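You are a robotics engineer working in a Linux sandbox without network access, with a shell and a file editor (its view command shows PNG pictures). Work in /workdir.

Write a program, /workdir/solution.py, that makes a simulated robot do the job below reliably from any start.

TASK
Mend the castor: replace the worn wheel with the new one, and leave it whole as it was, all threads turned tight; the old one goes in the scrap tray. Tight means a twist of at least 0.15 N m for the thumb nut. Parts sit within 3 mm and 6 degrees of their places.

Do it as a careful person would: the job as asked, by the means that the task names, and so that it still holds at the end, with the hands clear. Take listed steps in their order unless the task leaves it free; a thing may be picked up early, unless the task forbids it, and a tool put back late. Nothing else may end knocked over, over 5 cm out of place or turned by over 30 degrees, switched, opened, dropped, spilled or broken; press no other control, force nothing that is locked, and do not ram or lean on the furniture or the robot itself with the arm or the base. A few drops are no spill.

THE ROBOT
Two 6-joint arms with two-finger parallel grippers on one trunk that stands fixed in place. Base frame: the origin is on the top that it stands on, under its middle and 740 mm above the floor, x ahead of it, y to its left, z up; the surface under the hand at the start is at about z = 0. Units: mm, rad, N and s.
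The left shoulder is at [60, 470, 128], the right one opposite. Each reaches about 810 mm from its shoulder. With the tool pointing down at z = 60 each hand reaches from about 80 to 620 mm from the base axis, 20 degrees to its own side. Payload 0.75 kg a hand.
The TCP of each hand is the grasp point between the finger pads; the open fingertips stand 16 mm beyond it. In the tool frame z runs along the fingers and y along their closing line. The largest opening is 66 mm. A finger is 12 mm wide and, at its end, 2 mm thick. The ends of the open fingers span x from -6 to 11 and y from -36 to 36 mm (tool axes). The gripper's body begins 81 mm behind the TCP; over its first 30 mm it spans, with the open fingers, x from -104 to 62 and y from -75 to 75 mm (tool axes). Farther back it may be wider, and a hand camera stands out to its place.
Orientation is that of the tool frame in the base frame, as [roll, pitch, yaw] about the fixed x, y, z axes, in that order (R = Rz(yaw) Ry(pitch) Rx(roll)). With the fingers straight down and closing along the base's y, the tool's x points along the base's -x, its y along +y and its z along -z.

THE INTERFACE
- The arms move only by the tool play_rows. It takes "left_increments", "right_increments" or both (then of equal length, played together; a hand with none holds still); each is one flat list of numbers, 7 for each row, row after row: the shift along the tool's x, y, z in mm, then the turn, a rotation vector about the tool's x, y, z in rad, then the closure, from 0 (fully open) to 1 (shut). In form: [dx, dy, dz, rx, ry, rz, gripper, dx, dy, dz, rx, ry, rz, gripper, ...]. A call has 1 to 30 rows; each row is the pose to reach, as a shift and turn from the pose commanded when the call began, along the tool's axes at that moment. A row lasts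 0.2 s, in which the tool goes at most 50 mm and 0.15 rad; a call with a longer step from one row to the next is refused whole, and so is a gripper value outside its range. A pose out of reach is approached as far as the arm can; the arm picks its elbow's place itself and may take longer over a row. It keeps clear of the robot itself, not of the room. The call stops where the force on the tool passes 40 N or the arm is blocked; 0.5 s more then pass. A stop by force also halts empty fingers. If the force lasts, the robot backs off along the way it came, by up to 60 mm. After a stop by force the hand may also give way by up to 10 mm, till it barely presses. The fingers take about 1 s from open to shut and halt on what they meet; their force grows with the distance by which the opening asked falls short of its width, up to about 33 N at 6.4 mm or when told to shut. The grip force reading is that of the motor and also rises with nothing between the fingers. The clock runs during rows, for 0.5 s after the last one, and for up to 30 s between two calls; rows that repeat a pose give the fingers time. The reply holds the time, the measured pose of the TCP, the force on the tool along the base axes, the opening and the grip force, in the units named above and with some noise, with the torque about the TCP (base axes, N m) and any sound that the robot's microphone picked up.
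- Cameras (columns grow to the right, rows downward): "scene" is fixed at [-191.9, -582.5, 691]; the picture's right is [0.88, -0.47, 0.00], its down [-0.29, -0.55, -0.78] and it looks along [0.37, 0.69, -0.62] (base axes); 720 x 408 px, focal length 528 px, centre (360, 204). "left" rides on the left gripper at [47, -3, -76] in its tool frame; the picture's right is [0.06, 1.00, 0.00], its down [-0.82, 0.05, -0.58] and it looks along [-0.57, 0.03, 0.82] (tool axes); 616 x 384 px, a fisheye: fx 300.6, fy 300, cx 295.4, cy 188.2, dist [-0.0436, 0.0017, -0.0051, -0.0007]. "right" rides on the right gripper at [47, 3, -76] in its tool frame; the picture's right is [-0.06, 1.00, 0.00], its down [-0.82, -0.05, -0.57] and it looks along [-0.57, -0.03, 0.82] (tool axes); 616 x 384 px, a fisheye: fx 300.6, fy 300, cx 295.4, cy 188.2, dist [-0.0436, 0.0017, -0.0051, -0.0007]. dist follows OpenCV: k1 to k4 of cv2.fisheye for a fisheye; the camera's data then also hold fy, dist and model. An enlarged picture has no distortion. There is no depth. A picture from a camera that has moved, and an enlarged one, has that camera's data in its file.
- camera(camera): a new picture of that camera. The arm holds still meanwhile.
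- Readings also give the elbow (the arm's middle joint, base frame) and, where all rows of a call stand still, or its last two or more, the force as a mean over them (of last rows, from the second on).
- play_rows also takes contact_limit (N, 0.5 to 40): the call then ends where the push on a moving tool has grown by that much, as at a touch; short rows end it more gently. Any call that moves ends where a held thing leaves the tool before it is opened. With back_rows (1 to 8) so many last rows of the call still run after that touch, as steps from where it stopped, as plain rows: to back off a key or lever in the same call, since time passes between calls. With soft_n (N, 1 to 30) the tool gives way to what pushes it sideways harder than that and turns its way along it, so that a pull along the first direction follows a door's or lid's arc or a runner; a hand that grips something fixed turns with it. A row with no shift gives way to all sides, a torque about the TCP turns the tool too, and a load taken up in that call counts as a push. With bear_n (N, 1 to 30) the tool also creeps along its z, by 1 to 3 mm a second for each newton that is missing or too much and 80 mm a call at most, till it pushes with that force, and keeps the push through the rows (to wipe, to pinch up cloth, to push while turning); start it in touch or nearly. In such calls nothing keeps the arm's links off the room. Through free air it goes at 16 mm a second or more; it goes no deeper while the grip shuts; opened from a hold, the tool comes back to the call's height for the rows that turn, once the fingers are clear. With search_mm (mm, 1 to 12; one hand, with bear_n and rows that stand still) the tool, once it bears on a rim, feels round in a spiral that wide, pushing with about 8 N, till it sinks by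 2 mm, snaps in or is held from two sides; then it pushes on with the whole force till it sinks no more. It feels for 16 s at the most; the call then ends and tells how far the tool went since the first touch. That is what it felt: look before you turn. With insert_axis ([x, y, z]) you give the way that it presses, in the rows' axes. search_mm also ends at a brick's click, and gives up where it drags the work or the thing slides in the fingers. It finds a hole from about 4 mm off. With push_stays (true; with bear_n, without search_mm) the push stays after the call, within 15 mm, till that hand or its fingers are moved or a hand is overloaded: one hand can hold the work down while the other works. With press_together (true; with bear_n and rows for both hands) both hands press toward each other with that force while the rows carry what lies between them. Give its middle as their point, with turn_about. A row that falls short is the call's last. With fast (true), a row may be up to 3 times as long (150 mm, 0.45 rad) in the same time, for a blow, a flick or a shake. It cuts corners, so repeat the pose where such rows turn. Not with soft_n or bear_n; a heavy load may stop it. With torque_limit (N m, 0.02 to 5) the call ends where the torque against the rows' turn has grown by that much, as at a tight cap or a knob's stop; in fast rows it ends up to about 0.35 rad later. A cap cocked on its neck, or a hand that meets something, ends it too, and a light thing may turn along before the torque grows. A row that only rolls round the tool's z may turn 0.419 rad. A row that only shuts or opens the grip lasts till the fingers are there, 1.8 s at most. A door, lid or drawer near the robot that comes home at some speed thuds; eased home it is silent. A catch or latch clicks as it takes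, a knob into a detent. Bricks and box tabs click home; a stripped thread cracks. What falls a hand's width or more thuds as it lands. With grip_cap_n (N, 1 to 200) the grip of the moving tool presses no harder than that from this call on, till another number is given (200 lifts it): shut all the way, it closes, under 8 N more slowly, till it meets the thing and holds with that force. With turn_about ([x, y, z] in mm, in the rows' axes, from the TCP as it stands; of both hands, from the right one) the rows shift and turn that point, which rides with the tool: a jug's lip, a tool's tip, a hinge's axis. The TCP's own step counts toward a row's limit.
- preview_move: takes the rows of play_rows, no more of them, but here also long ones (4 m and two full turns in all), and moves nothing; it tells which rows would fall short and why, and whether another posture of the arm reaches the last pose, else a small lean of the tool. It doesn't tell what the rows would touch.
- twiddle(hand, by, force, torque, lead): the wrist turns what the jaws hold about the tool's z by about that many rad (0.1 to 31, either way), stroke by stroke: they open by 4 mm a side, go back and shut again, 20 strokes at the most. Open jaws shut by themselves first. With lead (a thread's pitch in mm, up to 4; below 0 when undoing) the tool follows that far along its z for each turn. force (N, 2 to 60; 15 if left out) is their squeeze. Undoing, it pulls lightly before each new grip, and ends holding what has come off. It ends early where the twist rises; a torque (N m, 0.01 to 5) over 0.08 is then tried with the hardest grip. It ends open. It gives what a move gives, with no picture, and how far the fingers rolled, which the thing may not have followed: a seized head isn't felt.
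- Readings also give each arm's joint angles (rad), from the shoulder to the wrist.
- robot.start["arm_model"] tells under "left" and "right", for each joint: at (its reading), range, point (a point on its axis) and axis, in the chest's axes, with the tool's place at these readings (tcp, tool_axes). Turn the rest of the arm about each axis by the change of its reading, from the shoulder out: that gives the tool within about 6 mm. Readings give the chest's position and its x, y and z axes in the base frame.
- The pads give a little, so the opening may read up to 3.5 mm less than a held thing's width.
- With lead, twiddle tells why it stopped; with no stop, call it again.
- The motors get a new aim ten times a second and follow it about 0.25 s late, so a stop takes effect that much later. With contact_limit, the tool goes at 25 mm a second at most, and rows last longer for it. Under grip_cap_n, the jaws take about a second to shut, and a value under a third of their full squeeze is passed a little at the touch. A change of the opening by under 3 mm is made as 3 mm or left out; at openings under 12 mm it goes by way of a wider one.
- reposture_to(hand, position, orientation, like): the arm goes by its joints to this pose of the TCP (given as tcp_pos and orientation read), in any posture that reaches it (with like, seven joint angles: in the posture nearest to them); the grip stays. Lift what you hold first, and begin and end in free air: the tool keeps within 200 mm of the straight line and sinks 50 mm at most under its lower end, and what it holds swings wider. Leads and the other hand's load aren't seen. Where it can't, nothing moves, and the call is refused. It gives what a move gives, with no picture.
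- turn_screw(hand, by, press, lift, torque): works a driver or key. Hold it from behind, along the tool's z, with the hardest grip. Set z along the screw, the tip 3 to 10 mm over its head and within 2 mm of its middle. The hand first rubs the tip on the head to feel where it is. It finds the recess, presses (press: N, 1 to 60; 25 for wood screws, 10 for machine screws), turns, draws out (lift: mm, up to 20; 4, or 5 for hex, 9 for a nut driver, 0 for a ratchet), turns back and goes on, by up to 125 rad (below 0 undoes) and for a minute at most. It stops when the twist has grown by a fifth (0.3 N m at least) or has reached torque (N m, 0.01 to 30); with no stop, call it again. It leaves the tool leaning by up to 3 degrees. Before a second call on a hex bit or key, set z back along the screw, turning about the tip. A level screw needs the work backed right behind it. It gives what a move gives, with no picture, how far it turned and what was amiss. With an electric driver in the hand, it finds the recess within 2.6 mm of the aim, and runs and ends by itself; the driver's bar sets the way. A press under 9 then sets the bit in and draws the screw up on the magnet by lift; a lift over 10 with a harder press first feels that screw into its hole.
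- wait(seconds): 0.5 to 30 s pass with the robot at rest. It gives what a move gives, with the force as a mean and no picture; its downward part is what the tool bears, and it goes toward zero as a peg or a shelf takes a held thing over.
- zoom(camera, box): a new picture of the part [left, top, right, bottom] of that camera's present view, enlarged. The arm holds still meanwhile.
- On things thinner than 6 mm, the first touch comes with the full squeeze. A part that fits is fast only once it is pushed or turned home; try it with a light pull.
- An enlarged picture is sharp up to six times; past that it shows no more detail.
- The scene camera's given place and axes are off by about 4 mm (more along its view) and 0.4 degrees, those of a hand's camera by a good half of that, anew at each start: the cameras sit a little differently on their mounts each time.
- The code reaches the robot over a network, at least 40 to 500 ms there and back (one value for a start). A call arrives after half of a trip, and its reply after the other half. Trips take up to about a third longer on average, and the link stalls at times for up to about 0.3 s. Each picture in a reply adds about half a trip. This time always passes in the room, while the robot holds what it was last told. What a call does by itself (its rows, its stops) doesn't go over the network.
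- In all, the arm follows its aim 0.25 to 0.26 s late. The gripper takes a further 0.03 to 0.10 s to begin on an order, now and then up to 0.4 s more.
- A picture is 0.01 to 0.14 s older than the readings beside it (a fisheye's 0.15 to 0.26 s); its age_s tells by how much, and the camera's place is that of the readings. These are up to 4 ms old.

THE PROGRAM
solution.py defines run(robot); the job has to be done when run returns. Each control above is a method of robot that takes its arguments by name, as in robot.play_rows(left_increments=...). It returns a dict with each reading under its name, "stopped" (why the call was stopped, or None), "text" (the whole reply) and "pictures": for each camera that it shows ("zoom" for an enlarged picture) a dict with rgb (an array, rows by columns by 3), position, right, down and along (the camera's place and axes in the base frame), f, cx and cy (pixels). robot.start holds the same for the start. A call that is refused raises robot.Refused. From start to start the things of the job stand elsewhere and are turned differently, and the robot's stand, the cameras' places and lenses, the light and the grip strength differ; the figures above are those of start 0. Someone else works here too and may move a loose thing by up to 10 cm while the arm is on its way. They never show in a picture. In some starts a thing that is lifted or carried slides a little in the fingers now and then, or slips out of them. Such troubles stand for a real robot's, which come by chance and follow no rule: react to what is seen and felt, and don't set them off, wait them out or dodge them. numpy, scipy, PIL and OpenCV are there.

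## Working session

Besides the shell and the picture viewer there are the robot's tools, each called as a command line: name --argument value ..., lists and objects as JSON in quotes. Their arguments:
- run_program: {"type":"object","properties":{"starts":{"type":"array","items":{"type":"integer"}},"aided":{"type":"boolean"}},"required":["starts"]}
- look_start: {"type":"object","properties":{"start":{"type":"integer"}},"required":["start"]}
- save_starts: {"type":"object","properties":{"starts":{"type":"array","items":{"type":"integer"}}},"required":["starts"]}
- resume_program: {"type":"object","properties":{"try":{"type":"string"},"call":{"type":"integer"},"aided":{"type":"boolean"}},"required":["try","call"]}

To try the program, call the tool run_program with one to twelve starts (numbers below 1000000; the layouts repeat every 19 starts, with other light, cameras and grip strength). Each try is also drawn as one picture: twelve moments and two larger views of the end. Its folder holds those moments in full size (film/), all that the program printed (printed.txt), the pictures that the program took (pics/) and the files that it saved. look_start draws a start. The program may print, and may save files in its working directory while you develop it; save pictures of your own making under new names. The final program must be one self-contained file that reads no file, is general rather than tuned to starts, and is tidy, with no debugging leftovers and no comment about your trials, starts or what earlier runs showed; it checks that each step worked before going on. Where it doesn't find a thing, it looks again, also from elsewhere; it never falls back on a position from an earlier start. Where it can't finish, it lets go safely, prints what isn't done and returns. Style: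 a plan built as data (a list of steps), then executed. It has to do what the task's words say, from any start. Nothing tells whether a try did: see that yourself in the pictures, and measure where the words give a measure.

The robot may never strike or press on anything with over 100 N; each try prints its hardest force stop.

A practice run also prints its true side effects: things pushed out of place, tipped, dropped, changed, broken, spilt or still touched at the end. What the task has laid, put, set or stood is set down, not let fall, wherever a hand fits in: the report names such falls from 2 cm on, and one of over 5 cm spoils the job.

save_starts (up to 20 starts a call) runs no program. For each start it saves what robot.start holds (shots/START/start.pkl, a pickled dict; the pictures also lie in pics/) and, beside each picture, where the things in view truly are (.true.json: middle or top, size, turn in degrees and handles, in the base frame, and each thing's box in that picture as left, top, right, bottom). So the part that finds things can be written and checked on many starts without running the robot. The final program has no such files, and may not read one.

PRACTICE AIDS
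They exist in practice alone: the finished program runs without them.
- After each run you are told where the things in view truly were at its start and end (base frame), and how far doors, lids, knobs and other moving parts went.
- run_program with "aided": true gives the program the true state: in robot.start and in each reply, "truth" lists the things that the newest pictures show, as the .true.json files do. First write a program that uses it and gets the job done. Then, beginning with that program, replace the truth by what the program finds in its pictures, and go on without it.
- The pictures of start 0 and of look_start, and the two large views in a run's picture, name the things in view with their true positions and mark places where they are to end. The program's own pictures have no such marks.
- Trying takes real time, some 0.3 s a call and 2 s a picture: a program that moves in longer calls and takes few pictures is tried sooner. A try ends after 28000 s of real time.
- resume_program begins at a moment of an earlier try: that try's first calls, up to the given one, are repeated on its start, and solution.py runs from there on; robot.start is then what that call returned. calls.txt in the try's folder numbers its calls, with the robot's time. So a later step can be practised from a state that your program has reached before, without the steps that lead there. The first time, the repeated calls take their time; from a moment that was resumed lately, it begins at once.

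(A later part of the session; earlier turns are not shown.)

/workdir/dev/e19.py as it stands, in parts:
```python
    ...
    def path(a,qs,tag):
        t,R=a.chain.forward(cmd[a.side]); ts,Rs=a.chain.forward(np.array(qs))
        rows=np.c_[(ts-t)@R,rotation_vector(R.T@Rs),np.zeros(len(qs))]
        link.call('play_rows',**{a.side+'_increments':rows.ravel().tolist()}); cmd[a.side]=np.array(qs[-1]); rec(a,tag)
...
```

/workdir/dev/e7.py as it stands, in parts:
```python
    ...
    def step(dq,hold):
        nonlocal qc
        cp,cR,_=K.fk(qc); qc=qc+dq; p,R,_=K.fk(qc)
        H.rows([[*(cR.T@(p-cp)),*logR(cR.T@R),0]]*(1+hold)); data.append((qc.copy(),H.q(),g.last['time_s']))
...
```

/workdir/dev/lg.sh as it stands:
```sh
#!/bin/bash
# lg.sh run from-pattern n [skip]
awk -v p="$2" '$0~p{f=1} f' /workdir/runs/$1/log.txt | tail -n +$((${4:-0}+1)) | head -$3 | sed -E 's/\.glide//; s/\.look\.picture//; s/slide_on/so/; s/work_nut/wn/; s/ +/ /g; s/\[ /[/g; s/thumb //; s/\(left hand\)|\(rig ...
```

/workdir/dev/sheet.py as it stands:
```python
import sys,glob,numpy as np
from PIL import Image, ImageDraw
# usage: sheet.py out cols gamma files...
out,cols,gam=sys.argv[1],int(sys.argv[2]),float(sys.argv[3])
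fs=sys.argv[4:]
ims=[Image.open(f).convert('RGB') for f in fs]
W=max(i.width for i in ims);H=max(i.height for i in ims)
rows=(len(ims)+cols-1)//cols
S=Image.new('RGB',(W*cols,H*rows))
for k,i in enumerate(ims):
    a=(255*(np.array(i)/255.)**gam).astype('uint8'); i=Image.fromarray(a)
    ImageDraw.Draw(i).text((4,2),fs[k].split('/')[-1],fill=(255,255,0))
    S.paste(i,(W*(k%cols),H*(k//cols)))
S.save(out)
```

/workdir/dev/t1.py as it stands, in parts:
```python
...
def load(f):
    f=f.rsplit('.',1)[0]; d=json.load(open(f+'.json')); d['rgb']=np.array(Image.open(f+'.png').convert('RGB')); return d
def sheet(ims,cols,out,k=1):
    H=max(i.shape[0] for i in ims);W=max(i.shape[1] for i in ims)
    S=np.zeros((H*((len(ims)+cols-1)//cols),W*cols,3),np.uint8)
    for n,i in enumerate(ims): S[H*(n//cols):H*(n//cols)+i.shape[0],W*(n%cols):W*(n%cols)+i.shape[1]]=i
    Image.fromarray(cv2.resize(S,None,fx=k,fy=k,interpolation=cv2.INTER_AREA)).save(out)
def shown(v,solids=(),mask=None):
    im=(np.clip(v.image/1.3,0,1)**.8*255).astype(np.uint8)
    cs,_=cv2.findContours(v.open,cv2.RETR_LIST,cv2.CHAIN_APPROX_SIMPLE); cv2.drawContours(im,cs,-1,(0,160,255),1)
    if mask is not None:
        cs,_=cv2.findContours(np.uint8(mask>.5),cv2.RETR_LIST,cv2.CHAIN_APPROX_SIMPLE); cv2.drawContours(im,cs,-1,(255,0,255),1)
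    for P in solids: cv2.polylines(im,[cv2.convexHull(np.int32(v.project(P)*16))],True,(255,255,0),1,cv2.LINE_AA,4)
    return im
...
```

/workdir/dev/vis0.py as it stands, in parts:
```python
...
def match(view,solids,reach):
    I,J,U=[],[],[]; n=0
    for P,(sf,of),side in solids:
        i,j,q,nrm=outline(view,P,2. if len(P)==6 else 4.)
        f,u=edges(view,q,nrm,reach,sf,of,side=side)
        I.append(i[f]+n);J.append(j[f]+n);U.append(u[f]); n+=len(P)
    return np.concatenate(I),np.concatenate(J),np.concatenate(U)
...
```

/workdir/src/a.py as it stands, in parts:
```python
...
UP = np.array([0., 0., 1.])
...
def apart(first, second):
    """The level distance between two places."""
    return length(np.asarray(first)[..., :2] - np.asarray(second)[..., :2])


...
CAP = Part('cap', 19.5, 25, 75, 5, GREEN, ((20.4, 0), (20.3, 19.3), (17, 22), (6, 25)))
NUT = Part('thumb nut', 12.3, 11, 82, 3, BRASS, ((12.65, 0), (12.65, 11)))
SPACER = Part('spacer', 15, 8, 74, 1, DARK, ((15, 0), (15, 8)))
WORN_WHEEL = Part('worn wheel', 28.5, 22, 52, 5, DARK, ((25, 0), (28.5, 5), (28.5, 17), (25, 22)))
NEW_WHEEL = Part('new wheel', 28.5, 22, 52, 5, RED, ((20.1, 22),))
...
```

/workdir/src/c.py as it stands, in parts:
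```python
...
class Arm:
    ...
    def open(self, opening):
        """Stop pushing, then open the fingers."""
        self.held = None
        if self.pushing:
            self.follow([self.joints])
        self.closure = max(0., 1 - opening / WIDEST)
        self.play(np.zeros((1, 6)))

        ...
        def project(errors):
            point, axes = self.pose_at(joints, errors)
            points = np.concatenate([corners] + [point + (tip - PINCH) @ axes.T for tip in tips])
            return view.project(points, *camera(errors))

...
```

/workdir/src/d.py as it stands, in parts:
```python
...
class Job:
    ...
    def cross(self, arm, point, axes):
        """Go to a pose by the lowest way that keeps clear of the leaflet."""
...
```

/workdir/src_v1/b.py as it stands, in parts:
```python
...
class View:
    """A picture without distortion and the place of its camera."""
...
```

run_program --starts '[1,5,2,4,6,7,9,10]' --aided true

```text
start 1: the program ran to its end; ended at 923 s after 398 calls; force stops 0; side effects: none; picture: runs/026_start1/film.png
truly, at the start (base frame, mm): new wheel middle [191.0, 199.0, 11.0], turned 28.0 degrees; hub cap middle [140.0, 30.0, 87.0], turned -90.0 degrees; worn wheel middle [140.0, 30.0, 63.0], turned -90.0 degrees; scrap tray top [140.0, -210.0, 4.0], turned -90.0 degrees; leaflet middle [404.0, -36.0, 133.0], turned -93.0 degrees; scrap tray middle [140.0, -210.0, 20.0], turned -90.0 degrees
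truly, at the end (base frame, mm): new wheel middle [140.0, 30.0, 63.0], turned 28.0 degrees; hub cap middle [140.0, 30.0, 87.0], turned -80.0 degrees; worn wheel middle [140.0, -207.0, 15.0], turned -90.0 degrees; scrap tray top [140.0, -210.0, 4.0], turned -90.0 degrees; scrap tray middle [140.0, -210.0, 20.0], turned -90.0 degrees
Done: find the things
Done: take off the cap
Done: undo the thumb nut
Done: lay the thumb nut aside
Done: take off the spacer
Done: put the worn wheel in the scrap tray
Done: fit the new wheel
Done: fit the spacer
Done: put the thumb nut on the axle
Done: turn the thumb nut tight
Done: put the cap on
Done: press the cap home
Done: take the hands clear
calls 398 robot time 922.6 real 364

start 5: the program ran to its end; ended at 1217 s after 552 calls; force stops 0; side effects: none; picture: runs/026_start5/film.png
truly, at the start (base frame, mm): new wheel middle [177.0, 293.0, 11.0], turned -165.0 degrees; hub cap middle [90.0, 80.0, 87.0], turned -90.0 degrees; worn wheel middle [90.0, 80.0, 63.0], turned -90.0 degrees; scrap tray top [90.0, -160.0, 4.0], turned -90.0 degrees
truly, at the end (base frame, mm): new wheel middle [90.0, 80.0, 63.0], turned -175.0 degrees; hub cap middle [90.0, 80.0, 87.0], turned -89.0 degrees; worn wheel middle [89.0, -159.0, 15.0], turned -73.0 degrees; scrap tray top [90.0, -160.0, 4.0], turned -90.0 degrees; scrap tray middle [90.0, -160.0, 20.0], turned -90.0 degrees; leaflet middle [375.0, -41.0, 133.0], turned -81.0 degrees
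Done: find the things
Done: take off the cap
Done: undo the thumb nut
Done: lay the thumb nut aside
Done: take off the spacer
Done: put the worn wheel in the scrap tray
Setback (fit the new wheel): the new wheel is not in view
Done: fit the new wheel
Done: fit the spacer
Done: put the thumb nut on the axle
Done: turn the thumb nut tight
Done: put the cap on
Done: press the cap home
Done: take the hands clear
calls 552 robot time 1216.8 real 460

start 2: the program ran to its end; ended at 701 s after 327 calls; force stops 1, the hardest at 46 N; side effects: none; picture: runs/026_start2/film.png
truly, at the start (base frame, mm): new wheel middle [146.0, 274.0, 11.0], turned 126.0 degrees; hub cap middle [240.0, 80.0, 87.0], turned -90.0 degrees; worn wheel middle [240.0, 80.0, 63.0], turned -90.0 degrees; scrap tray top [240.0, -160.0, 4.0], turned -90.0 degrees; leaflet middle [488.0, 124.0, 133.0], turned -90.0 degrees; scrap tray middle [240.0, -160.0, 20.0], turned -90.0 degrees
truly, at the end (base frame, mm): new wheel middle [240.0, 80.0, 63.0], turned 125.0 degrees; hub cap middle [242.0, 79.0, 87.0], turned -92.0 degrees; worn wheel middle [245.0, -161.0, 15.0], turned 56.0 degrees; scrap tray top [240.0, -160.0, 4.0], turned -90.0 degrees; scrap tray middle [240.0, -160.0, 20.0], turned -90.0 degrees; leaflet middle [488.0, 124.0, 133.0], turned -90.0 degrees
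Done: find the things
Done: take off the cap
Done: undo the thumb nut
Done: lay the thumb nut aside
Done: take off the spacer
Done: put the worn wheel in the scrap tray
Done: fit the new wheel
Done: fit the spacer
Done: put the thumb nut on the axle
Done: turn the thumb nut tight
Done: put the cap on
Setback (press the cap home): the left hand was stopped on its way
Done: press the cap home
Done: take the hands clear
calls 327 robot time 700.8 real 285

start 4: the program ran to its end; ended at 684 s after 362 calls; force stops 0; side effects: none; picture: runs/026_start4/film.png
truly, at the start (base frame, mm): new wheel middle [122.0, -6.0, 11.0], turned -5.0 degrees; hub cap middle [240.0, -20.0, 87.0], turned -90.0 degrees; worn wheel middle [240.0, -20.0, 63.0], turned -90.0 degrees; scrap tray top [240.0, -260.0, 4.0], turned -90.0 degrees; scrap tray middle [240.0, -260.0, 20.0], turned -90.0 degrees; leaflet middle [468.0, 103.0, 133.0], turned -86.0 degrees
truly, at the end (base frame, mm): new wheel middle [240.0, -21.0, 63.0], turned 25.0 degrees; hub cap middle [240.0, -20.0, 87.0], turned -89.0 degrees; worn wheel middle [245.0, -261.0, 15.0], turned -90.0 degrees; scrap tray top [240.0, -260.0, 4.0], turned -90.0 degrees; scrap tray middle [240.0, -260.0, 20.0], turned -90.0 degrees; leaflet middle [468.0, 103.0, 133.0], turned -86.0 degrees
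Done: find the things
Done: take off the cap
Done: undo the thumb nut
Done: lay the thumb nut aside
Done: take off the spacer
Done: put the worn wheel in the scrap tray
Done: fit the new wheel
Done: fit the spacer
Done: put the thumb nut on the axle
Done: turn the thumb nut tight
Done: put the cap on
Done: press the cap home
Done: take the hands clear
calls 362 robot time 683.4 real 276

start 6: the program ran to its end; ended at 665 s after 292 calls; force stops 0; side effects: none; picture: runs/026_start6/film.png
truly, at the start (base frame, mm): new wheel middle [124.0, 211.0, 11.0], turned 132.0 degrees; hub cap middle [140.0, 30.0, 87.0], turned -90.0 degrees; worn wheel middle [140.0, 30.0, 63.0], turned -90.0 degrees; scrap tray top [140.0, -210.0, 4.0], turned -90.0 degrees; leaflet middle [444.0, 54.0, 133.0], turned -84.0 degrees; scrap tray middle [140.0, -210.0, 20.0], turned -90.0 degrees
truly, at the end (base frame, mm): new wheel middle [140.0, 30.0, 63.0], turned 129.0 degrees; spacer middle [140.0, 30.0, 78.0], turned -108.0 degrees; thumb nut middle [-32.0, 62.0, 6.0], turned 26.0 degrees; hub cap middle [216.0, 154.0, 13.0], turned -90.0 degrees; worn wheel middle [142.0, -209.0, 15.0], turned -90.0 degrees; scrap tray top [140.0, -210.0, 4.0], turned -90.0 degrees; scrap tray middle [140.0, -210.0, 20.0], turned -90.0 degrees
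Done: find the things
Done: take off the cap
Done: undo the thumb nut
Done: lay the thumb nut aside
Done: take off the spacer
Done: put the worn wheel in the scrap tray
Done: fit the new wheel
Done: fit the spacer
Setback (put the thumb nut on the axle): the thumb nut is not in view
Setback (put the thumb nut on the axle): no hand has room for the thumb nut
Setback (put the thumb nut on the axle): no hand has room for the thumb nut
Setback (put the thumb nut on the axle): no hand has room for the thumb nut
Setback (put the thumb nut on the axle): no hand has room for the thumb nut
Setback (put the thumb nut on the axle): no hand has room for the thumb nut
Not done: put the thumb nut on the axle; turn the thumb nut tight; put the cap on; press the cap home; take the hands clear
calls 292 robot time 664.7 real 277

start 7: the program ran to its end; ended at 883 s after 396 calls; force stops 0; side effects: none; picture: runs/026_start7/film.png
truly, at the start (base frame, mm): new wheel middle [31.0, 116.0, 11.0], turned -52.0 degrees; hub cap middle [140.0, 30.0, 87.0], turned -90.0 degrees; worn wheel middle [140.0, 30.0, 63.0], turned -90.0 degrees; scrap tray top [140.0, -210.0, 4.0], turned -90.0 degrees; leaflet middle [383.0, 57.0, 133.0], turned -83.0 degrees; scrap tray middle [140.0, -210.0, 20.0], turned -90.0 degrees
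truly, at the end (base frame, mm): new wheel middle [140.0, 30.0, 63.0], turned -86.0 degrees; hub cap middle [140.0, 30.0, 87.0], turned -89.0 degrees; worn wheel middle [141.0, -209.0, 15.0], turned -85.0 degrees; scrap tray top [140.0, -210.0, 4.0], turned -90.0 degrees; scrap tray middle [140.0, -210.0, 20.0], turned -90.0 degrees; leaflet middle [383.0, 57.0, 133.0], turned -83.0 degrees
Done: find the things
Done: take off the cap
Done: undo the thumb nut
Done: lay the thumb nut aside
Done: take off the spacer
Done: put the worn wheel in the scrap tray
Done: fit the new wheel
Done: fit the spacer
Done: put the thumb nut on the axle
Done: turn the thumb nut tight
Done: put the cap on
Done: press the cap home
Done: take the hands clear
calls 396 robot time 883.3 real 346

start 9: the program ran to its end; ended at 866 s after 411 calls; force stops 0; side effects: none; picture: runs/026_start9/film.png
truly, at the start (base frame, mm): new wheel middle [128.0, 192.0, 11.0], turned 171.0 degrees; hub cap middle [140.0, -20.0, 87.0], turned -90.0 degrees; worn wheel middle [140.0, -20.0, 63.0], turned -90.0 degrees; scrap tray top [140.0, -260.0, 4.0], turned -90.0 degrees; leaflet middle [388.0, -59.0, 133.0], turned -83.0 degrees; scrap tray middle [140.0, -260.0, 20.0], turned -90.0 degrees
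truly, at the end (base frame, mm): new wheel middle [139.0, -20.0, 63.0], turned 170.0 degrees; spacer middle [139.0, -20.0, 78.0], turned -80.0 degrees; thumb nut middle [140.0, -20.0, 88.0], turned 178.0 degrees; hub cap middle [244.0, -137.0, 13.0], turned 175.0 degrees; worn wheel middle [142.0, -258.0, 15.0], turned -90.0 degrees; scrap tray top [140.0, -260.0, 4.0], turned -90.0 degrees; scrap tray middle [140.0, -260.0, 20.0], turned -90.0 degrees; leaflet middle [388.0, -59.0, 133.0], turned -83.0 degrees
Done: find the things
Setback (take off the cap): the cap is not in view
Done: take off the cap
Done: undo the thumb nut
Done: lay the thumb nut aside
Done: take off the spacer
Done: put the worn wheel in the scrap tray
Done: fit the new wheel
Done: fit the spacer
Done: put the thumb nut on the axle
Done: turn the thumb nut tight
Setback (put the cap on): the cap is not in view
Setback (put the cap on): the cap is not in view
Setback (put the cap on): the cap is not in view
Setback (put the cap on): the cap is not in view
Setback (put the cap on): the cap is not in view
Setback (put the cap on): the cap is not in view
Not done: put the cap on; press the cap home; take the hands clear
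calls 411 robot time 866.3 real 346

start 10: the program ran to its end; ended at 573 s after 327 calls; force stops 0; side effects: none; picture: runs/026_start10/film.png
truly, at the start (base frame, mm): new wheel middle [196.0, 232.0, 11.0], turned -168.0 degrees; hub cap middle [240.0, -20.0, 87.0], turned -90.0 degrees; worn wheel middle [240.0, -20.0, 63.0], turned -90.0 degrees; scrap tray top [240.0, -260.0, 4.0], turned -90.0 degrees; scrap tray middle [240.0, -260.0, 20.0], turned -90.0 degrees; leaflet middle [561.0, -37.0, 133.0], turned -92.0 degrees
truly, at the end (base frame, mm): new wheel middle [241.0, -20.0, 63.0], turned -169.0 degrees; hub cap middle [240.0, -20.0, 87.0], turned -90.0 degrees; worn wheel middle [241.0, -263.0, 15.0], turned -89.0 degrees; scrap tray top [240.0, -260.0, 4.0], turned -90.0 degrees; scrap tray middle [240.0, -260.0, 20.0], turned -90.0 degrees
Done: find the things
Done: take off the cap
Done: undo the thumb nut
Done: lay the thumb nut aside
Done: take off the spacer
Done: put the worn wheel in the scrap tray
Done: fit the new wheel
Done: fit the spacer
Done: put the thumb nut on the axle
Done: turn the thumb nut tight
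Done: put the cap on
Done: press the cap home
Done: take the hands clear
calls 327 robot time 572.9 real 235
```

```bash
cd /workdir; dev/lg.sh 026_start2 '===== put the cap' 62 | tail -46
```

```text
286 zoom so
 align [-0.4 -0.1 0. ]
 fit cap from [-2. -1.8 124.1] to [-2.7 -1.8 126. ] tilt -1.7 sup 0.55 [((-3), (-2), 127, 0)]
 fit cap from [-2. -1.8 124.1] to [-2.8 -1.8 126.2] tilt -2.2 sup 0.55 [((-3), (-2), 127, 0)]
287 628s l so.settle n7 [2.3 0.3 112.9] y-0.00 t0.2 F[1 -1 2] T-0.03 w38.8 load[2.6 0.3 105.1] true[1 0 106 t1 y-91]
288 629s l so.settle.trim n2 [-0.8 0.9 112.4] y-0.00 t0.6 F[0 0 0] T-0.01 w38.8 load[-0.6 1. 104.6] true[-1 1 106 t0 y-91]
289 zoom so
 align [0. 0.1 0.2]
 fit cap from [-0.6 1.1 104.9] to [-1.2 1.3 105.1] tilt -3.2 sup 0.65 [((-1), (1), 106, 0)]
 fit cap from [-0.6 1.1 104.9] to [-0.9 1.3 105. ] tilt -2.2 sup 0.65 [((-1), (1), 106, 0)]
290 632s l so.settle n5 [-0.8 -1.1 109.3] y-0.00 t0.2 F[1 0 2] T-0.00 w38.8 load[-0.5 -0.8 101.7] true[-2 -1 102 t0 y-91]
291 633s l so.settle n2 [-0.5 -0.9 105.2] y-0.00 t0.3 F[1 -2 2] T-0.02 w38.8 load[-0.1 -0.6 97.6] true[-1 -1 98 t1 y-91]
292 634s l so.settle.trim n2 [0.1 -0. 104.3] y0.00 t0.4 F[0 0 1] T-0.02 w38.8 load[0.5 0.2 96.8] true[-1 0 97 t1 y-91]
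293 636s l so.settle n2 [-1. 0.5 105.6] y-0.00 t0.2 F[-2 4 -1] T-0.00 w38.8 load[-0.6 0.8 98. ] true[-2 1 99 t0 y-91]
294 637s l so.settle.trim n2 [-0.3 -0.4 107. ] y-0.00 t0.1 F[-4 5 0] T0.03 w38.8 load[0.1 -0.2 99.4] true[-1 0 100 t0 y-91]
295 639s l so n7 [0.6 0.3 98.7] y-0.00 t0.4 F[0 1 2] T-0.01 w38.8 load[1. 0.6 91.1] true[0 0 91 t1 y-91]
296 642s l so n7 [-1.1 -1.2 91.6] y-0.00 t0.9 F[0 -1 3] T-0.02 w38.8 load[-0.6 -1. 84.1] true[-2 -1 84 t1 y-91]
297 644s l so n7 [-0.1 -2.5 89.3] y-0.00 t1.8 F[0 -1 16] T-0.01 w38.8 load[0.4 -2.5 81.8] true[-1 -2 81 t2 y-91]
298 656s l so.feel_in n5 [3.5 -0.6 81.4] y-0.03 t1.9 F[1 -1 4] T-0.03 w38.8 load[4. -0.6 73.8] true[3 0 74 t2 y-92] STOP 5 : it sank and bears again, or is held from two sides
299 657s l let_go.open n2 [3.5 -0.6 81.4] y-0.03 t1.9 F[0 -2 2] T-0.02 w38.8
300 658s l let_go.open n1 [3.7 -1.2 81.5] y-0.03 t2.1 F[2 -3 1] T0.02 w54.8
301 661s l let_go.lift n8 [3.1 0.1 132.8] y-0.02 t1.7 F[0 0 -5] T0.01 w54.8
302 zoom let_go.confirm
 align [0. -0.3 -0.2]
 fit cap from [0. 0. 75.] to [4.1 -0.2 71.8] tilt -0.0 sup 1.00 [((2), (0), 74, 0)]
===== press the cap home real 266 s
303 664s l hover.cross n6 [0.9 0.3 134.3] y-0.01 t0.1 F[-3 5 -2] T-0.01 w54.8
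304 zoom look.picture
 align [-0. 0.1 0.1]
305 666s l open n1 [0.8 -0.1 134.7] y-0.01 t0.2 F[-2 6 -2] T-0.01 w13.2
306 668s l settle n6 [-0.3 -2.3 114.8] y0.00 t0.1 F[1 0 3] T-0.01 w13.2
307 670s l settle.trim n2 [-1.1 -0.2 112.8] y0.00 t0.5 F[1 -2 1] T0.02 w13.2
308 671s l n2 [0. 0.9 106.8] y-0.00 t0.2 F[0 -1 2] T-0.04 w13.2
309 672s l n2 [0.1 0.6 103. ] y0.00 t0.1 F[0 0 3] T-0.02 w13.2
310 673s l n2 [0.3 0.2 102.5] y0.00 t0.3 F[0 2 15] T0.01 w14.0
311 675s l n2 [0.2 -0. 102.5] y0.00 t0.7 F[-1 2 19] T-0.03 w14.0
312 676s l n2 [0.7 -0.3 102.6] y0.00 t1.2 F[-2 5 27] T0.01 w14.6
313 677s l n2 [0.8 -0.8 102.5] y0.00 t1.5 F[-4 8 34] T-0.02 w15.0
314 679s l n2 [0.6 -0.1 102.9] y0.00 t1.8 F[-2 4 3] T-0.00 w13.6 STOP 2 : the force on the tool passed its limit at 46 N (the readings
!!!!! the left hand was stopped on its way
315 681s l lift n6 [-0.2 -0.6 131.4] y0.00 t1.5 F[1 -1 -3] T0.02 w12.8 |heard: snap
316 683s l hover.cross n6 [0.8 0. 135.9] y-0.01 t0.2 F[-3 5 -2] T0.01 w12.8
317 zoom look.picture
 align [0. 0.1 0.1]
318 685s l open n1 [0.9 0.1 136.2] y-0.01 t0.4 F[-3 5 -2] T0.01 w12.8
319 687s l settle n6 [-0.3 -0.6 114. ] y-0.00 t0.2 F[0 0 2] T-0.03 w12.8
```

```bash
cd /workdir; dev/lg.sh 026_start6 '===== put the thumb' 16; dev/lg.sh 026_start9 '===== put the cap' 14; grep -B5 -A5 -m1 '!!!!!' runs/026_start9/log.txt | cut -c1-150; ls runs/026_start9/o*.jpg | tail -12 | tr '\n' ' '
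```

```text
===== put the nut on the axle real 244 s
249 597s l fetch.hover.cross n14 [76.9 223.6 137.3] y-0.00 t8.6 F[3 -5 0] T-0.00 w46.5
250 598s l fetch.open n1 [77. 224.4 137.1] y-0.00 t8.7 F[4 -4 0] T-0.01 w40.6
251 zoom fetch.confirm
 fit nut from [75.5 226. 0.1] to [76.1 226.1 0. ] tilt -0.0 sup 1.00 [((76), (225), 0, 0)]
252 602s l fetch.settle n10 [74.3 226.3 30.4] y-0.00 t8.8 F[-1 1 2] T0.01 w40.6
253 603s l fetch.settle.trim n2 [74.8 227.4 29.4] y0.00 t8.8 F[-1 3 0] T0.03 w40.6
254 604s l fetch.settle.trim n2 [76.6 224.2 28.6] y-0.00 t8.0 F[0 0 2] T-0.01 w40.6
255 605s l fetch.settle.trim n2 [75.4 225.7 28.5] y-0.00 t8.3 F[1 -1 1] T0.04 w40.6
256 zoom fetch.confirm
 fit nut from [76.1 226.1 0. ] to [75.3 225.5 -1.6] tilt -0.0 sup 0.93 [((76), (225), 0, 0)]
257 607s l fetch.settle n2 [76.7 225.7 23.2] y0.00 t8.2 F[0 0 3] T-0.03 w40.6
258 610s l fetch.settle n7 [75.4 227.3 7.6] y0.00 t8.8 F[1 0 2] T-0.01 w40.6
259 611s l fetch.settle.trim n2 [75.1 225.1 7.2] y0.00 t8.9 F[0 0 2] T-0.00 w40.6
260 612s l fetch.shut n1 [75. 225.3 6.9] y0.00 t9.0 F[1 -2 6] T-0.04 w23.8
261 616s l fetch.take_hold.lift n13 [74.8 226.1 75.4] y0.01 t8.8 F[1 -1 -5] T0.03 w23.8 load[75.2 226. 66.8] true[76 226 68 t0 y-34]
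===== put the cap on real 331 s
388 844s r fetch.hover.cross n20 [99.7 -118.8 139.1] y-1.34 t9.1 F[5 6 0] T-0.02 w41.2
389 845s r fetch.open n1 [99.9 -118.7 138.8] y-1.35 t9.5 F[3 5 0] T0.01 w55.2
390 zoom fetch.confirm
 fit cap from [102.1 -119.4 -0.3] to [102.4 -119.4 -0.6] tilt -0.0 sup 0.52 [((104), (-117), 0, 0)]
 fit cap from [102.7 -119.5 0. ] to [102.4 -119.3 -0.3] tilt -0.0 sup 0.48 [((104), (-117), 0, 0)]
!!!!! the cap is not in view
391 zoom find.near_and_far
 fit cap from [102.7 -119.3 0. ] to [102.4 -119.2 -0.2] tilt -0.0 sup 0.64 [((104), (-117), 0, 0)]
392 848s r fetch.hover.cross n6 [102.8 -119.1 133.2] y-1.35 t8.5 F[-4 -4 -1] T0.01 w55.2
393 849s r fetch.open n1 [102.9 -119. 133.2] y-1.35 t8.5 F[-3 -3 -2] T-0.04 w55.2
394 zoom fetch.confirm
 fit cap from [102.4 -119.2 -0.2] to [102.5 -119.3 -0.5] tilt -0.0 sup 0.47 [((104), (-117), 0, 0)]
 fit cap from [102.7 -119.4 0. ] to [102.4 -119.2 -0.2] tilt -0.0 sup 0.45 [((104), (-117), 0, 0)]
33 62s r put_aside.set_down.let_go.open n1 [  98.7 -121.7   10.3] y-1.65 t8.4 F[1 0 2] T-0.05 w54.8
34 65s r put_aside.set_down.let_go.lift.glide n14 [  96.  -122.8  133.7] y-1.65 t8.4 F[ 0  2 -3] T-0.02 w54.8
35 zoom put_aside.set_down.let_go.confirm.look.picture
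     fit cap from [ 100. -125.    0.] to [ 101.9 -121.6   -0.1] tilt 0.0 sup 0.47 [((104), (-117), 0, 0)]
     fit cap from [ 102.4 -119.5    0. ] to [ 101.9 -119.4   -0.3] tilt -0.0 sup 0.50 [((104), (-117), 0, 0)]
!!!!! the cap is not in view
36 zoom find.near_and_far.look.picture
     fit cap from [ 102.6 -119.4    0. ] to [ 102.1 -119.4   -0.3] tilt -0.0 sup 0.67 [((104), (-117), 0, 0)]
===== undo the thumb nut real 31 s
37 69s r work_nut.hover.cross n11 [  2.    0.2 132.2] y-1.44 t16.7 F[-2 -6 -1] T0.02 w54.8
38 70s r work_nut.open n1 [  1.7   1.6 132.6] y-1.44 t16.9 F[-1 -3 -1] T0.04 w40.8
runs/026_start9/o387.jpg runs/026_start9/o390.jpg runs/026_start9/o391.jpg runs/026_start9/o394.jpg runs/026_start9/o395.jpg runs/026_start9/o398.jpg runs/026_start9/o399.jpg runs/026_start9/o402.jpg runs/026_start9/o403.jpg runs/026_start9/o406.jpg runs/026_start9/o407.jpg runs/026_start9/o410.jpg 
```

```bash
cd /workdir; dev/lg.sh 026_start6 '===== put the thumb' 18 16; cd runs; python3 ../dev/sheet.py ../v/s.png 3 1 026_start9/o390.jpg 026_start2/o289.jpg 026_start2/o302.jpg
```

```text
262 619s l fetch.take_hold.lift n12 [74.2 225.3 136. ] y0.01 t8.8 F[1 -2 -4] T0.02 w23.8 load[74.6 225.3 127.5] true[75 225 129 t0 y-34]
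263 624s l hover.cross n20 [0.4 -1.5 131.2] y0.00 t8.4 F[-2 4 -2] T0.01 w23.8 load[0.8 -1.4 122.7] true[1 -1 123 t1 y-34]
264 zoom so
 align [-0.1 0. -0.1]
 fit nut from [0.7 -1.4 122.5] to [0.8 -1.4 122.6] tilt -0.2 sup 0.52 [((1), (-2), 123, 1)]
 fit nut from [0.7 -1.4 122.5] to [0.9 -1.4 122.4] tilt -0.3 sup 0.54 [((1), (-2), 123, 1)]
265 626s l so.settle n6 [0.6 0.9 113.3] y-0.00 t8.3 F[0 -2 2] T-0.02 w23.8 load[1.1 0.9 104.8] true[1 1 105 t1 y-35]
266 zoom so
 align [0. 0.1 0.1]
 fit nut from [1.1 1. 104.9] to [1.1 0.9 104.5] tilt -0.8 sup 0.42 [((1), (1), 105, 1)]
 fit nut from [1.1 1. 104.9] to [3.5 1.2 100. ] tilt -0.1 sup 0.54 [((1), (1), 105, 1)]
267 628s l so.settle n2 [-2.8 -0.2 109.9] y0.00 t8.7 F[1 -4 1] T0.00 w23.8 load[0.1 -0.1 96.5] true[-2 0 102 t1 y-34]
268 630s l so.settle n2 [-3.2 0.4 113.4] y0.00 t8.7 F[0 -1 -4] T-0.00 w23.8 load[-0.4 0.4 100. ] true[-3 0 105 t0 y-34]
269 631s l so.settle.trim n2 [-2.6 -1.5 115.6] y0.00 t8.6 F[2 -6 -2] T0.01 w23.8 load[0.2 -1.7 102.2] true[-2 -1 108 t0 y-34]
270 632s l so.settle n2 [-3.6 1.3 112.4] y-0.00 t8.5 F[-2 6 -2] T0.01 w23.8 load[-0.7 1.4 99. ] true[-3 1 104 t1 y-34]
271 633s l so.settle.trim n2 [-3.3 -0.9 111. ] y-0.00 t8.4 F[-1 3 0] T-0.01 w23.8 load[-0.4 -0.8 97.6] true[-3 -1 103 t1 y-34]
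272 635s l so.settle.trim n2 [-2.2 -0.5 110.9] y-0.00 t8.1 F[0 3 0] T0.00 w23.8 load[0.7 -0.4 97.5] true[-1 0 103 t1 y-35]
273 636s l so.settle n2 [-3. 0.4 111.4] y0.00 t8.7 F[-1 0 0] T-0.03 w23.8 load[-0.2 0.6 98. ] true[-2 1 103 t1 y-34]
```

View /workdir/v/s.png

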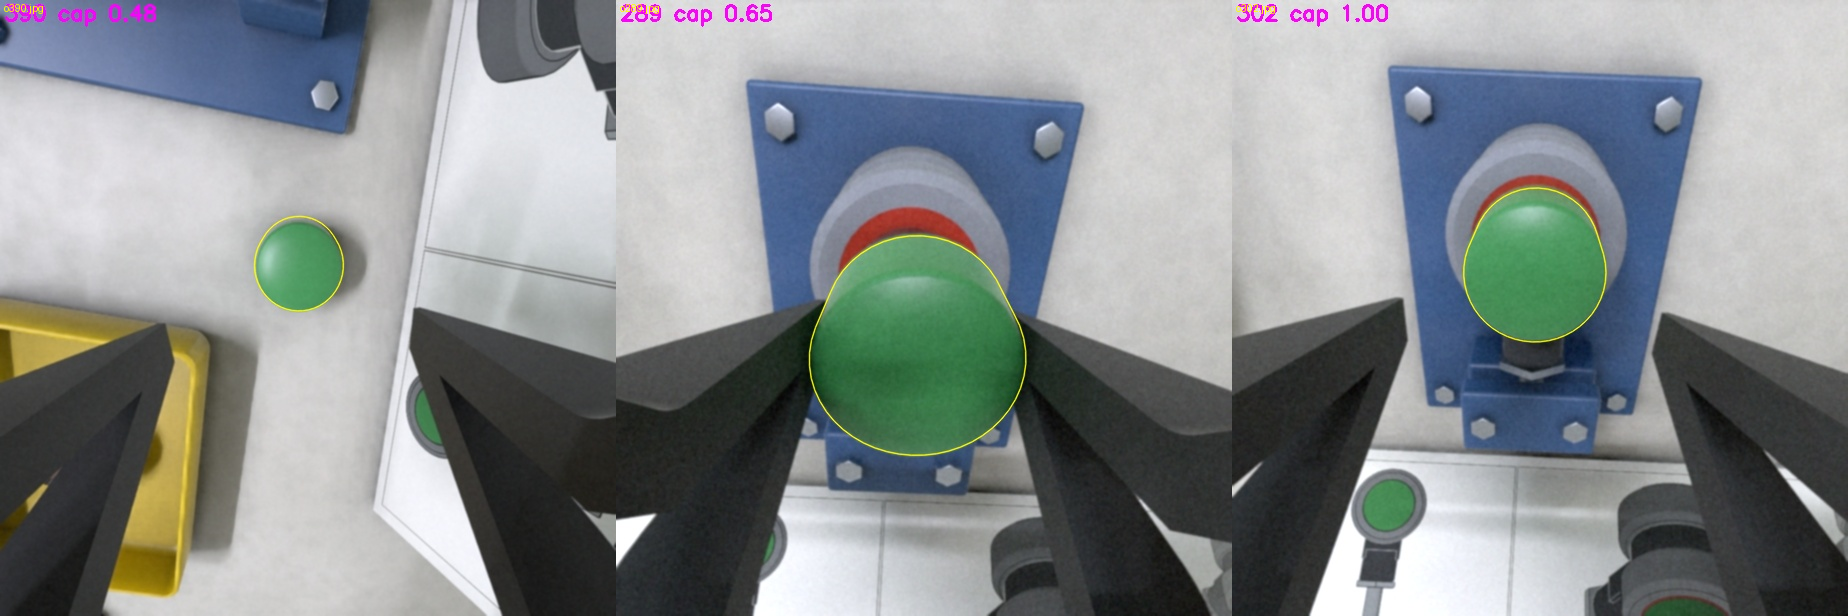

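```bash
cd /workdir; dev/lg.sh 026_start6 '===== put the thumb' 14 34; cd runs; python3 ../dev/sheet.py ../v/s.png 2 1 026_start6/o264.jpg 026_start6/o266.jpg
```

```text
274 638s l so n7 [-2.4 -0.3 105.6] y-0.00 t8.9 F[0 0 2] T0.00 w23.8 load[0.3 -0.1 92.2] true[-2 0 98 t1 y-34]
275 640s l so n5 [-2.4 -0.1 104. ] y-0.00 t8.9 F[0 -1 2] T0.01 w23.8 load[0.3 0.1 90.6] true[-2 0 96 t1 y-34]
276 641s l let_go.open n2 [-2.5 0.2 103.8] y-0.00 t8.9 F[-1 5 -1] T-0.01 w23.8
277 643s l let_go.open n1 [-3. 0.5 104. ] y-0.00 t9.1 F[-2 4 0] T0.02 w40.9
278 645s l let_go.lift n6 [-3.2 0.7 135.5] y0.00 t9.2 F[-1 -1 -3] T-0.00 w40.9
279 zoom let_go.confirm
 align [-0.2 -0.2 -0. ]
 fit nut from [0. 0. 90.] to [0. 0. 90.] tilt 0.0 sup 0.00 []
!!!!! the nut is not in view
280 zoom find.near_and_far
281 camera find.near_and_far.lookouts.scene
282 651s l find.near_and_far.lookouts.rest.cross n21 [91.5 354.1 299.1] y0.00 t1.3 F[0 -1 -3] T0.00 w40.9
283 camera find.near_and_far.lookouts.scene
284 zoom find.near_and_far.lookouts
```

View /workdir/v/s.png

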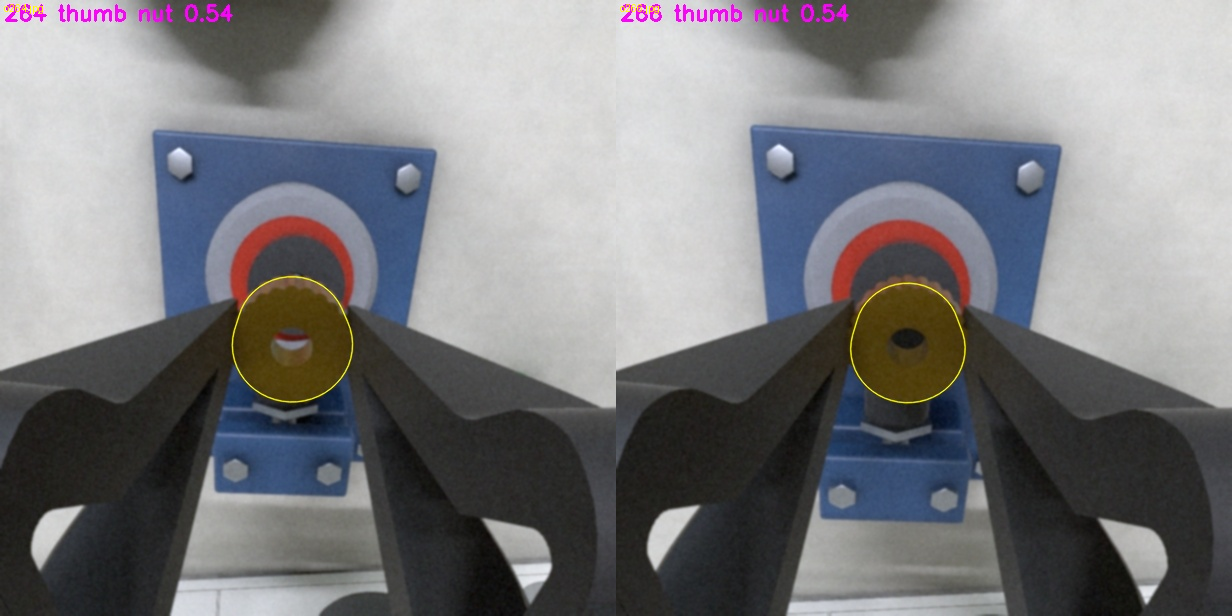

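```bash
cd /workdir; cat > dev/slides.py <<'E'
import sys,re,glob,numpy as np
np.set_printoptions(precision=1,suppress=True)
for f in sorted(sum((glob.glob(f'/workdir/runs/{p}*/log.txt') for p in sys.argv[1:]),[])):
    prev=None
    for l in open(f):
        m=re.match(r'(\d+) \S+ (\w) (\S*) n\d+ \[(.*?)\] y(\S+) t(\S+) .* w(\S+) load\[(.*?)\] true\[(\S+) (\S+) (\S+) t(\S+) y(\S+)\]',l)
        if not m:
            if l.startswith(('=====','!!!!!')): 
                prev=None; step=l
                if 'no longer' in l: print(f.split('/')[-2],l.strip())
            continue
        p=np.array(m[4].split(),float); t=np.array([m[9],m[10],m[11]],float); y=float(m[5]); c,s=np.cos(y),np.sin(y)
        d=t-p; d=np.array([c*d[0]+s*d[1],-s*d[0]+c*d[1],d[2]]); cur=(d,float(m[12]),float(m[13])-np.degrees(y))
        if prev is not None:
            dy=(cur[2]-prev[2]+180)%360-180
            if np.linalg.norm(d-prev[0])>2.6 or abs(cur[1]-prev[1])>3 or abs(dy)>4: print(f.split('/')[-2],m[1],m[3][-22:],step[6:28].strip(),'moved',d-prev[0],'tilt',prev[1],cur[1],'yaw %.0f'%dy,'w',m[7])
        prev=cur
E
python3 dev/slides.py 022 025 026
```

```text
022_start1 189 put_aside.hover.cross take off the spacer re moved [ 0.2 -3.   1. ] tilt 1.0 1.0 yaw -1 w 29.7
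022_start1 215 hover.cross put the worn wheel in moved [-4.1 -1.  -1.7] tilt 1.0 1.0 yaw 0 w 57.0
022_start1 269 hover.cross fit the spacer real 20 moved [-0.   1.  -4.1] tilt 1.0 0.0 yaw 0 w 28.5
022_start1 282 slide_on.glide fit the spacer real 20 moved [-0.9 -1.  -6. ] tilt 1.0 29.0 yaw -3 w 28.5
022_start1 305 slide_on.settle.glide the spacer does not go moved [ 19.2 -10.5 -18. ] tilt 30.0 0.0 yaw 37 w 0.0
022_start1 !!!!! the spacer is no longer in the fingers
022_start3 39 put_aside.hover.cross the right hand does no moved [-2.7 -1.6  0.4] tilt 1.0 1.0 yaw 0 w 38.9
022_start3 270 slide_on.glide put the thumb nut on t moved [ 0.  -0.8 -1.8] tilt 0.0 10.0 yaw 1 w 24.8
022_start3 271 slide_on.feel_in put the thumb nut on t moved [-1.1  0.1  2.4] tilt 10.0 0.0 yaw 7 w 24.6
025_start0 131 hover.cross put the worn wheel in moved [-2.9 -1.  -2.8] tilt 0.0 1.0 yaw 0 w 57.0
025_start1 129 t_aside.set_down.glide lay the thumb nut asid moved [-0.4 -0.3 -2.8] tilt 2.0 3.0 yaw 1 w 23.7
025_start1 146 put_aside.hover.cross take off the spacer re moved [ 0.6 -1.9  2.3] tilt 0.0 1.0 yaw 0 w 29.7
025_start1 169 hover.cross put the worn wheel in moved [-2.8  0.4 -2.3] tilt 0.0 1.0 yaw 0 w 57.0
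025_start1 371 hover.cross put the cap on real 36 moved [-1.4 -0.3 -0.1] tilt 0.0 1.0 yaw 10 w 37.2
025_start5 178 put_aside.hover.cross take off the spacer re moved [3.1 1.2 1.1] tilt 0.0 1.0 yaw 0 w 30.0
025_start5 206 hover.cross put the worn wheel in moved [ 2.3 -1.2 -1.2] tilt 0.0 1.0 yaw -1 w 55.9
025_start5 232 hover.cross fit the new wheel real moved [ 3.3 -1.8 -1.6] tilt 0.0 1.0 yaw 0 w 57.0
025_start5 265 hover.cross the spacer is not in v moved [-3.1  0.9 -1.5] tilt 0.0 3.0 yaw -1 w 29.6
025_start5 297 hover.cross put the thumb nut on t moved [ 3.4 -1.9 -1.4] tilt 180.0 179.0 yaw 0 w 24.8
025_start8 117 put_aside.hover.cross take off the spacer re moved [2.3 3.9 0.4] tilt 0.0 1.0 yaw 0 w 29.8
025_start8 136 hover.cross put the worn wheel in moved [ 6.2  1.9 -1.8] tilt 0.0 1.0 yaw 0 w 57.0
025_start8 163 hover.cross fit the new wheel real moved [ 0.6  4.2 -0.8] tilt 0.0 0.0 yaw 0 w 56.3
025_start8 323 slide_on.glide put the cap on real 21 moved [ 0.6  0.3 -1.9] tilt 1.0 6.0 yaw 2 w 38.1
026_start1 175 hover.cross put the worn wheel in moved [-2.2 -0.4 -2. ] tilt 0.0 1.0 yaw 1 w 57.0
026_start1 223 h.take_hold.lift.glide fit the spacer real 18 moved [-1.4 -0.3 -2.6] tilt 0.0 1.0 yaw 0 w 28.5
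026_start1 224 hover.cross fit the spacer real 18 moved [ 0.6  2.4 -1. ] tilt 1.0 1.0 yaw -0 w 28.5
026_start10 176 hover.cross fit the spacer real 12 moved [-0.3 -2.2 -1.7] tilt 0.0 1.0 yaw -1 w 29.8
026_start2 84 put_aside.hover.cross lay the thumb nut asid moved [ 0.5  3.5 -0.3] tilt 0.0 1.0 yaw -0 w 23.8
026_start2 124 hover.cross put the worn wheel in moved [-1.5 -1.7 -7. ] tilt 1.0 11.0 yaw 0 w 56.0
026_start2 125 hover.cross put the worn wheel in moved [3.3 0.9 6.3] tilt 11.0 1.0 yaw -0 w 56.0
026_start4 120 put_aside.hover.cross take off the spacer re moved [ 0.7 -0.1 -1.2] tilt 0.0 1.0 yaw -21 w 28.7
026_start4 138 hover.cross put the worn wheel in moved [ 3.5 -0.2 -0.2] tilt 0.0 1.0 yaw 0 w 57.0
026_start5 237 hover.cross put the worn wheel in moved [ 2.9  0.5 -0.4] tilt 1.0 1.0 yaw -1 w 56.2
026_start6 229 h.take_hold.lift.glide fit the spacer real 20 moved [ 0.5 -0.4 -0.5] tilt 0.0 1.0 yaw -16 w 29.1
026_start6 230 hover.cross fit the spacer real 20 moved [ 2.1  0.9 -0.4] tilt 1.0 1.0 yaw 7 w 28.6
026_start7 33 put_aside.hover.cross take off the cap real moved [ 0.2  0.5 -2.6] tilt 0.0 1.0 yaw 0 w 38.9
026_start7 167 hover.cross put the worn wheel in moved [ 0.7 -0.6 -1.3] tilt 0.0 1.0 yaw 5 w 56.8
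026_start9 28 put_aside.hover.cross take off the cap real moved [-1.4  2.5  1.7] tilt 0.0 2.0 yaw -0 w 38.8
026_start9 173 hover.cross put the worn wheel in moved [3.5 0.5 0.6] tilt 1.0 1.0 yaw 0 w 57.0
```

```bash
cd /workdir; grep -E '^12[0-9] ' runs/026_start2/log.txt | cut -c1-190; grep -E '^(22[0-9]|23[01]) |fit spacer' runs/026_start1/log.txt | tail -16 | cut -c1-170
```

```text
120 268s r fetch.settle.glide n5 [-1.3  0.1 60.5] y-2.55 t8.2 F[ -4 -12  -1] T-0.01 w66.0
121 270s r fetch.settle.glide n2 [ 0.6 -0.6 63.1] y-2.55 t8.5 F[ 2  8 -2] T-0.03 w66.0
122 271s r fetch.shut n1 [ 0.5  0.6 65.3] y-2.55 t8.9 F[ 3 13  0] T-0.01 w56.0
123 275s r fetch.take_hold.lift.glide n15 [  0.6   0.6 133.3] y-2.55 t8.9 F[ -4 -12  -4] T-0.02 w56.0 load[ -0.1   0.2 120. ] true[0 -1 120 t1 y-90]
124 280s r hover.cross n17 [  26.3 -116.1  138.3] y1.83 t1.9 F[ 5 10  0] T-0.00 w56.0 load[  25.5 -113.   125.3] true[27 -116 118 t11 y161]
125 284s r hover.cross n17 [   1.8 -241.2  139. ] y0.00 t8.7 F[4 6 0] T0.06 w56.0 load[   2.6 -240.9  125.7] true[5 -241 125 t1 y56]
126 zoom look.picture
127 287s r set_down.glide n9 [   1.4 -242.2   63.4] y0.00 t8.6 F[0 1 2] T-0.01 w56.0 load[   0.8 -242.9   51.3] true[5 -242 51 t0 y56]
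128 291s r set_down.glide n14 [   1.  -240.4   16.6] y-0.00 t8.6 F[0 1 3] T0.03 w56.0 load[   0.4 -241.     4.5] true[5 -241 4 t0 y56] STOP 14 (right hand): the force on the tool changed by 
129 292s r set_down.let_go.open n2 [   0.9 -240.4   16.6] y-0.00 t8.6 F[0 0 2] T0.03 w56.0
221 488s l fetch.shut n1 [150.8 200.1   7. ] y0.60 t9.0 F[ 2 -1  7] T-0.07 w28.5
222 492s l fetch.take_hold.lift.glide n13 [150.7 200.4  74.8] y0.61 t9.4 F[ 0  1 -5] T0.04 w28.5 load[151.2 200.7  67.4] true[153 200 68 t0 y-38]
223 495s l fetch.take_hold.lift.glide n12 [149.7 201.5 133.4] y0.61 t9.1 F[ 0  0 -4] T0.01 w28.5 load[150.3 201.9 126. ] true[151 200 124 t1 y-38]
224 500s l hover.cross n21 [  0.2  -0.4 132.4] y-0.00 t8.2 F[-2  7 -2] T0.06 w28.5 load[  1.   -0.3 125.1] true[1 0 122 t1 y-73]
225 zoom slide_on.look.picture
     fit spacer from [  1.1  -0.3 125.1] to [ -0.3  -0.4 123.2] tilt -0.4 sup 0.54 [((1), (0), 122, 1)]
     fit spacer from [  1.1  -0.3 125.1] to [ -0.1  -0.4 122.6] tilt -0.8 sup 0.53 [((1), (0), 122, 1)]
226 502s l slide_on.settle.glide n6 [  1.4  -0.5 114.3] y-0.00 t8.7 F[ 1 -2  3] T0.00 w28.5 load[  0.7  -0.7 105.1] true[2 0 104 t1 y-73]
227 zoom slide_on.look.picture
     fit spacer from [  0.7  -0.6 105. ] to [  1.1  -0.3 104.5] tilt -1.0 sup 0.52 [((2), (0), 104, 1)]
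     fit spacer from [  0.7  -0.6 105. ] to [  1.1  -0.3 104.4] tilt -1.0 sup 0.53 [((2), (0), 104, 1)]
228 504s l slide_on.settle.glide n5 [  0.6   0.6 110.7] y-0.00 t8.6 F[0 0 2] T0.02 w28.5 load[  0.4   0.7 101. ] true[1 0 100 t0 y-73]
229 505s l slide_on.settle.glide n2 [  0.2  -0.5 108.8] y-0.00 t8.5 F[ 1 -2  3] T0.02 w28.5 load[-0.  -0.4 99.1] true[1 -1 98 t0 y-73]
230 508s l slide_on.glide n7 [ -0.6  -0.8 100.2] y0.00 t8.4 F[ 1 -1  3] T-0.03 w28.5 load[-0.7 -0.7 90.5] true[0 -1 89 t0 y-72]
231 510s l slide_on.glide n7 [-0.4 -0.3 92. ] y0.01 t8.3 F[ 1 -2  2] T0.02 w28.5 load[-0.6 -0.2 82.3] true[0 0 81 t0 y-72]
     fit spacer from [ 0.  0. 74.] to [-0.3  0.7 74.8] tilt -0.0 sup 0.87 [((0), (1), 74, 0)]
```

```bash
cd /workdir; ls runs/026_start1/pics | sed -n 9,12p; cat > dev/ds.py <<'E'
import sys; sys.path.insert(0,'/workdir/dev')
from t1 import *
def dataset(pats,want=lambda r:True):
    out=[]
    for f in sorted(sum((glob.glob(f'/workdir/runs/{p}*/fits.pkl') for p in pats),[])):
        d=f.rsplit('/',1)[0]; seen=set(); cache={}
        for n,name,pos,axes,focal,centre,place,spread,hinge,tilt,values,sup,o,c,tr,mask in pickle.load(open(f,'rb')):
            if (n,name) in seen or not tr: continue
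            seen.add((n,name)); t=tr[0]
            true=np.array([t['centre'][0]-c[0]+o[0],t['centre'][1]-c[1]+o[1],t['foot_top_z'][0]],float)
            kind='hand' if tilt>.01 else 'axle' if apart(true,o)<8 else 'bench'
            r=dict(run=d.split('/')[-1],n=n,name=name,place=place,spread=spread,hinge=hinge,values=values,sup=sup,o=o,true=true,kind=kind,tilt=t['tilt'],overjig=apart(true,o)<10)
            if not want(r): continue
            p=glob.glob(f'{d}/pics/{n:03d}_*.png')
            if not p: continue
            v=View(load(p[0])); v.position,v.axes=pos,axes; v.open=cv2.imdecode(mask,0); r['view']=v; out.append(r)
    return out
PARTS={p.name:p for p in (CAP,NUT,SPACER,WORN_WHEEL,NEW_WHEEL)}
if __name__=='__main__':
    D=dataset(['022','025','026'],lambda r:r['kind']=='hand' and r['overjig'] and r['tilt']<4)
    for name in PARTS:
        E=[]
        for r in D:
            if r['name']==name:
                x=np.cross(r['hinge'],UP); e=r['values'][:3]-r['true']; E.append([e@x,e@r['hinge'],e[2]])
        if E: E=np.array(E); print(name,len(E),'mean',E.mean(0),'sd',E.std(0),'max',abs(E).max(0))
    ims=[]
    for name in ('thumb nut','spacer','cap'):
        S=[r for r in D if r['name']==name][1::3][:7]
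        for r in S:
            c=np.int32(r['view'].project(r['true']+UP*PARTS[name].height/2)); im=shown(r['view']); h=130 if name=='cap' else 85
            ims.append(cv2.resize(im[max(0,c[1]-h):c[1]+h,c[0]-h:c[0]+h],(255,255),interpolation=cv2.INTER_CUBIC))
    sheet(ims,7,'v/s.png')
E
python3 dev/ds.py
```

```text
005_scene.json
005_scene.png
006_scene.json
006_scene.png
cap 1 mean [ 0.42 -0.24 -1.05] sd [0. 0. 0.] max [0.42 0.24 1.05]
thumb nut 5 mean [-0.19 -0.03 -0.9 ] sd [0.53 0.28 0.63] max [0.78 0.35 1.56]
spacer 4 mean [-0.98 -0.34  1.2 ] sd [0.19 0.08 0.61] max [1.26 0.45 2.19]
new wheel 7 mean [-0.54 -0.03 -0.66] sd [0.39 0.4  0.88] max [1.04 0.59 2.13]
```

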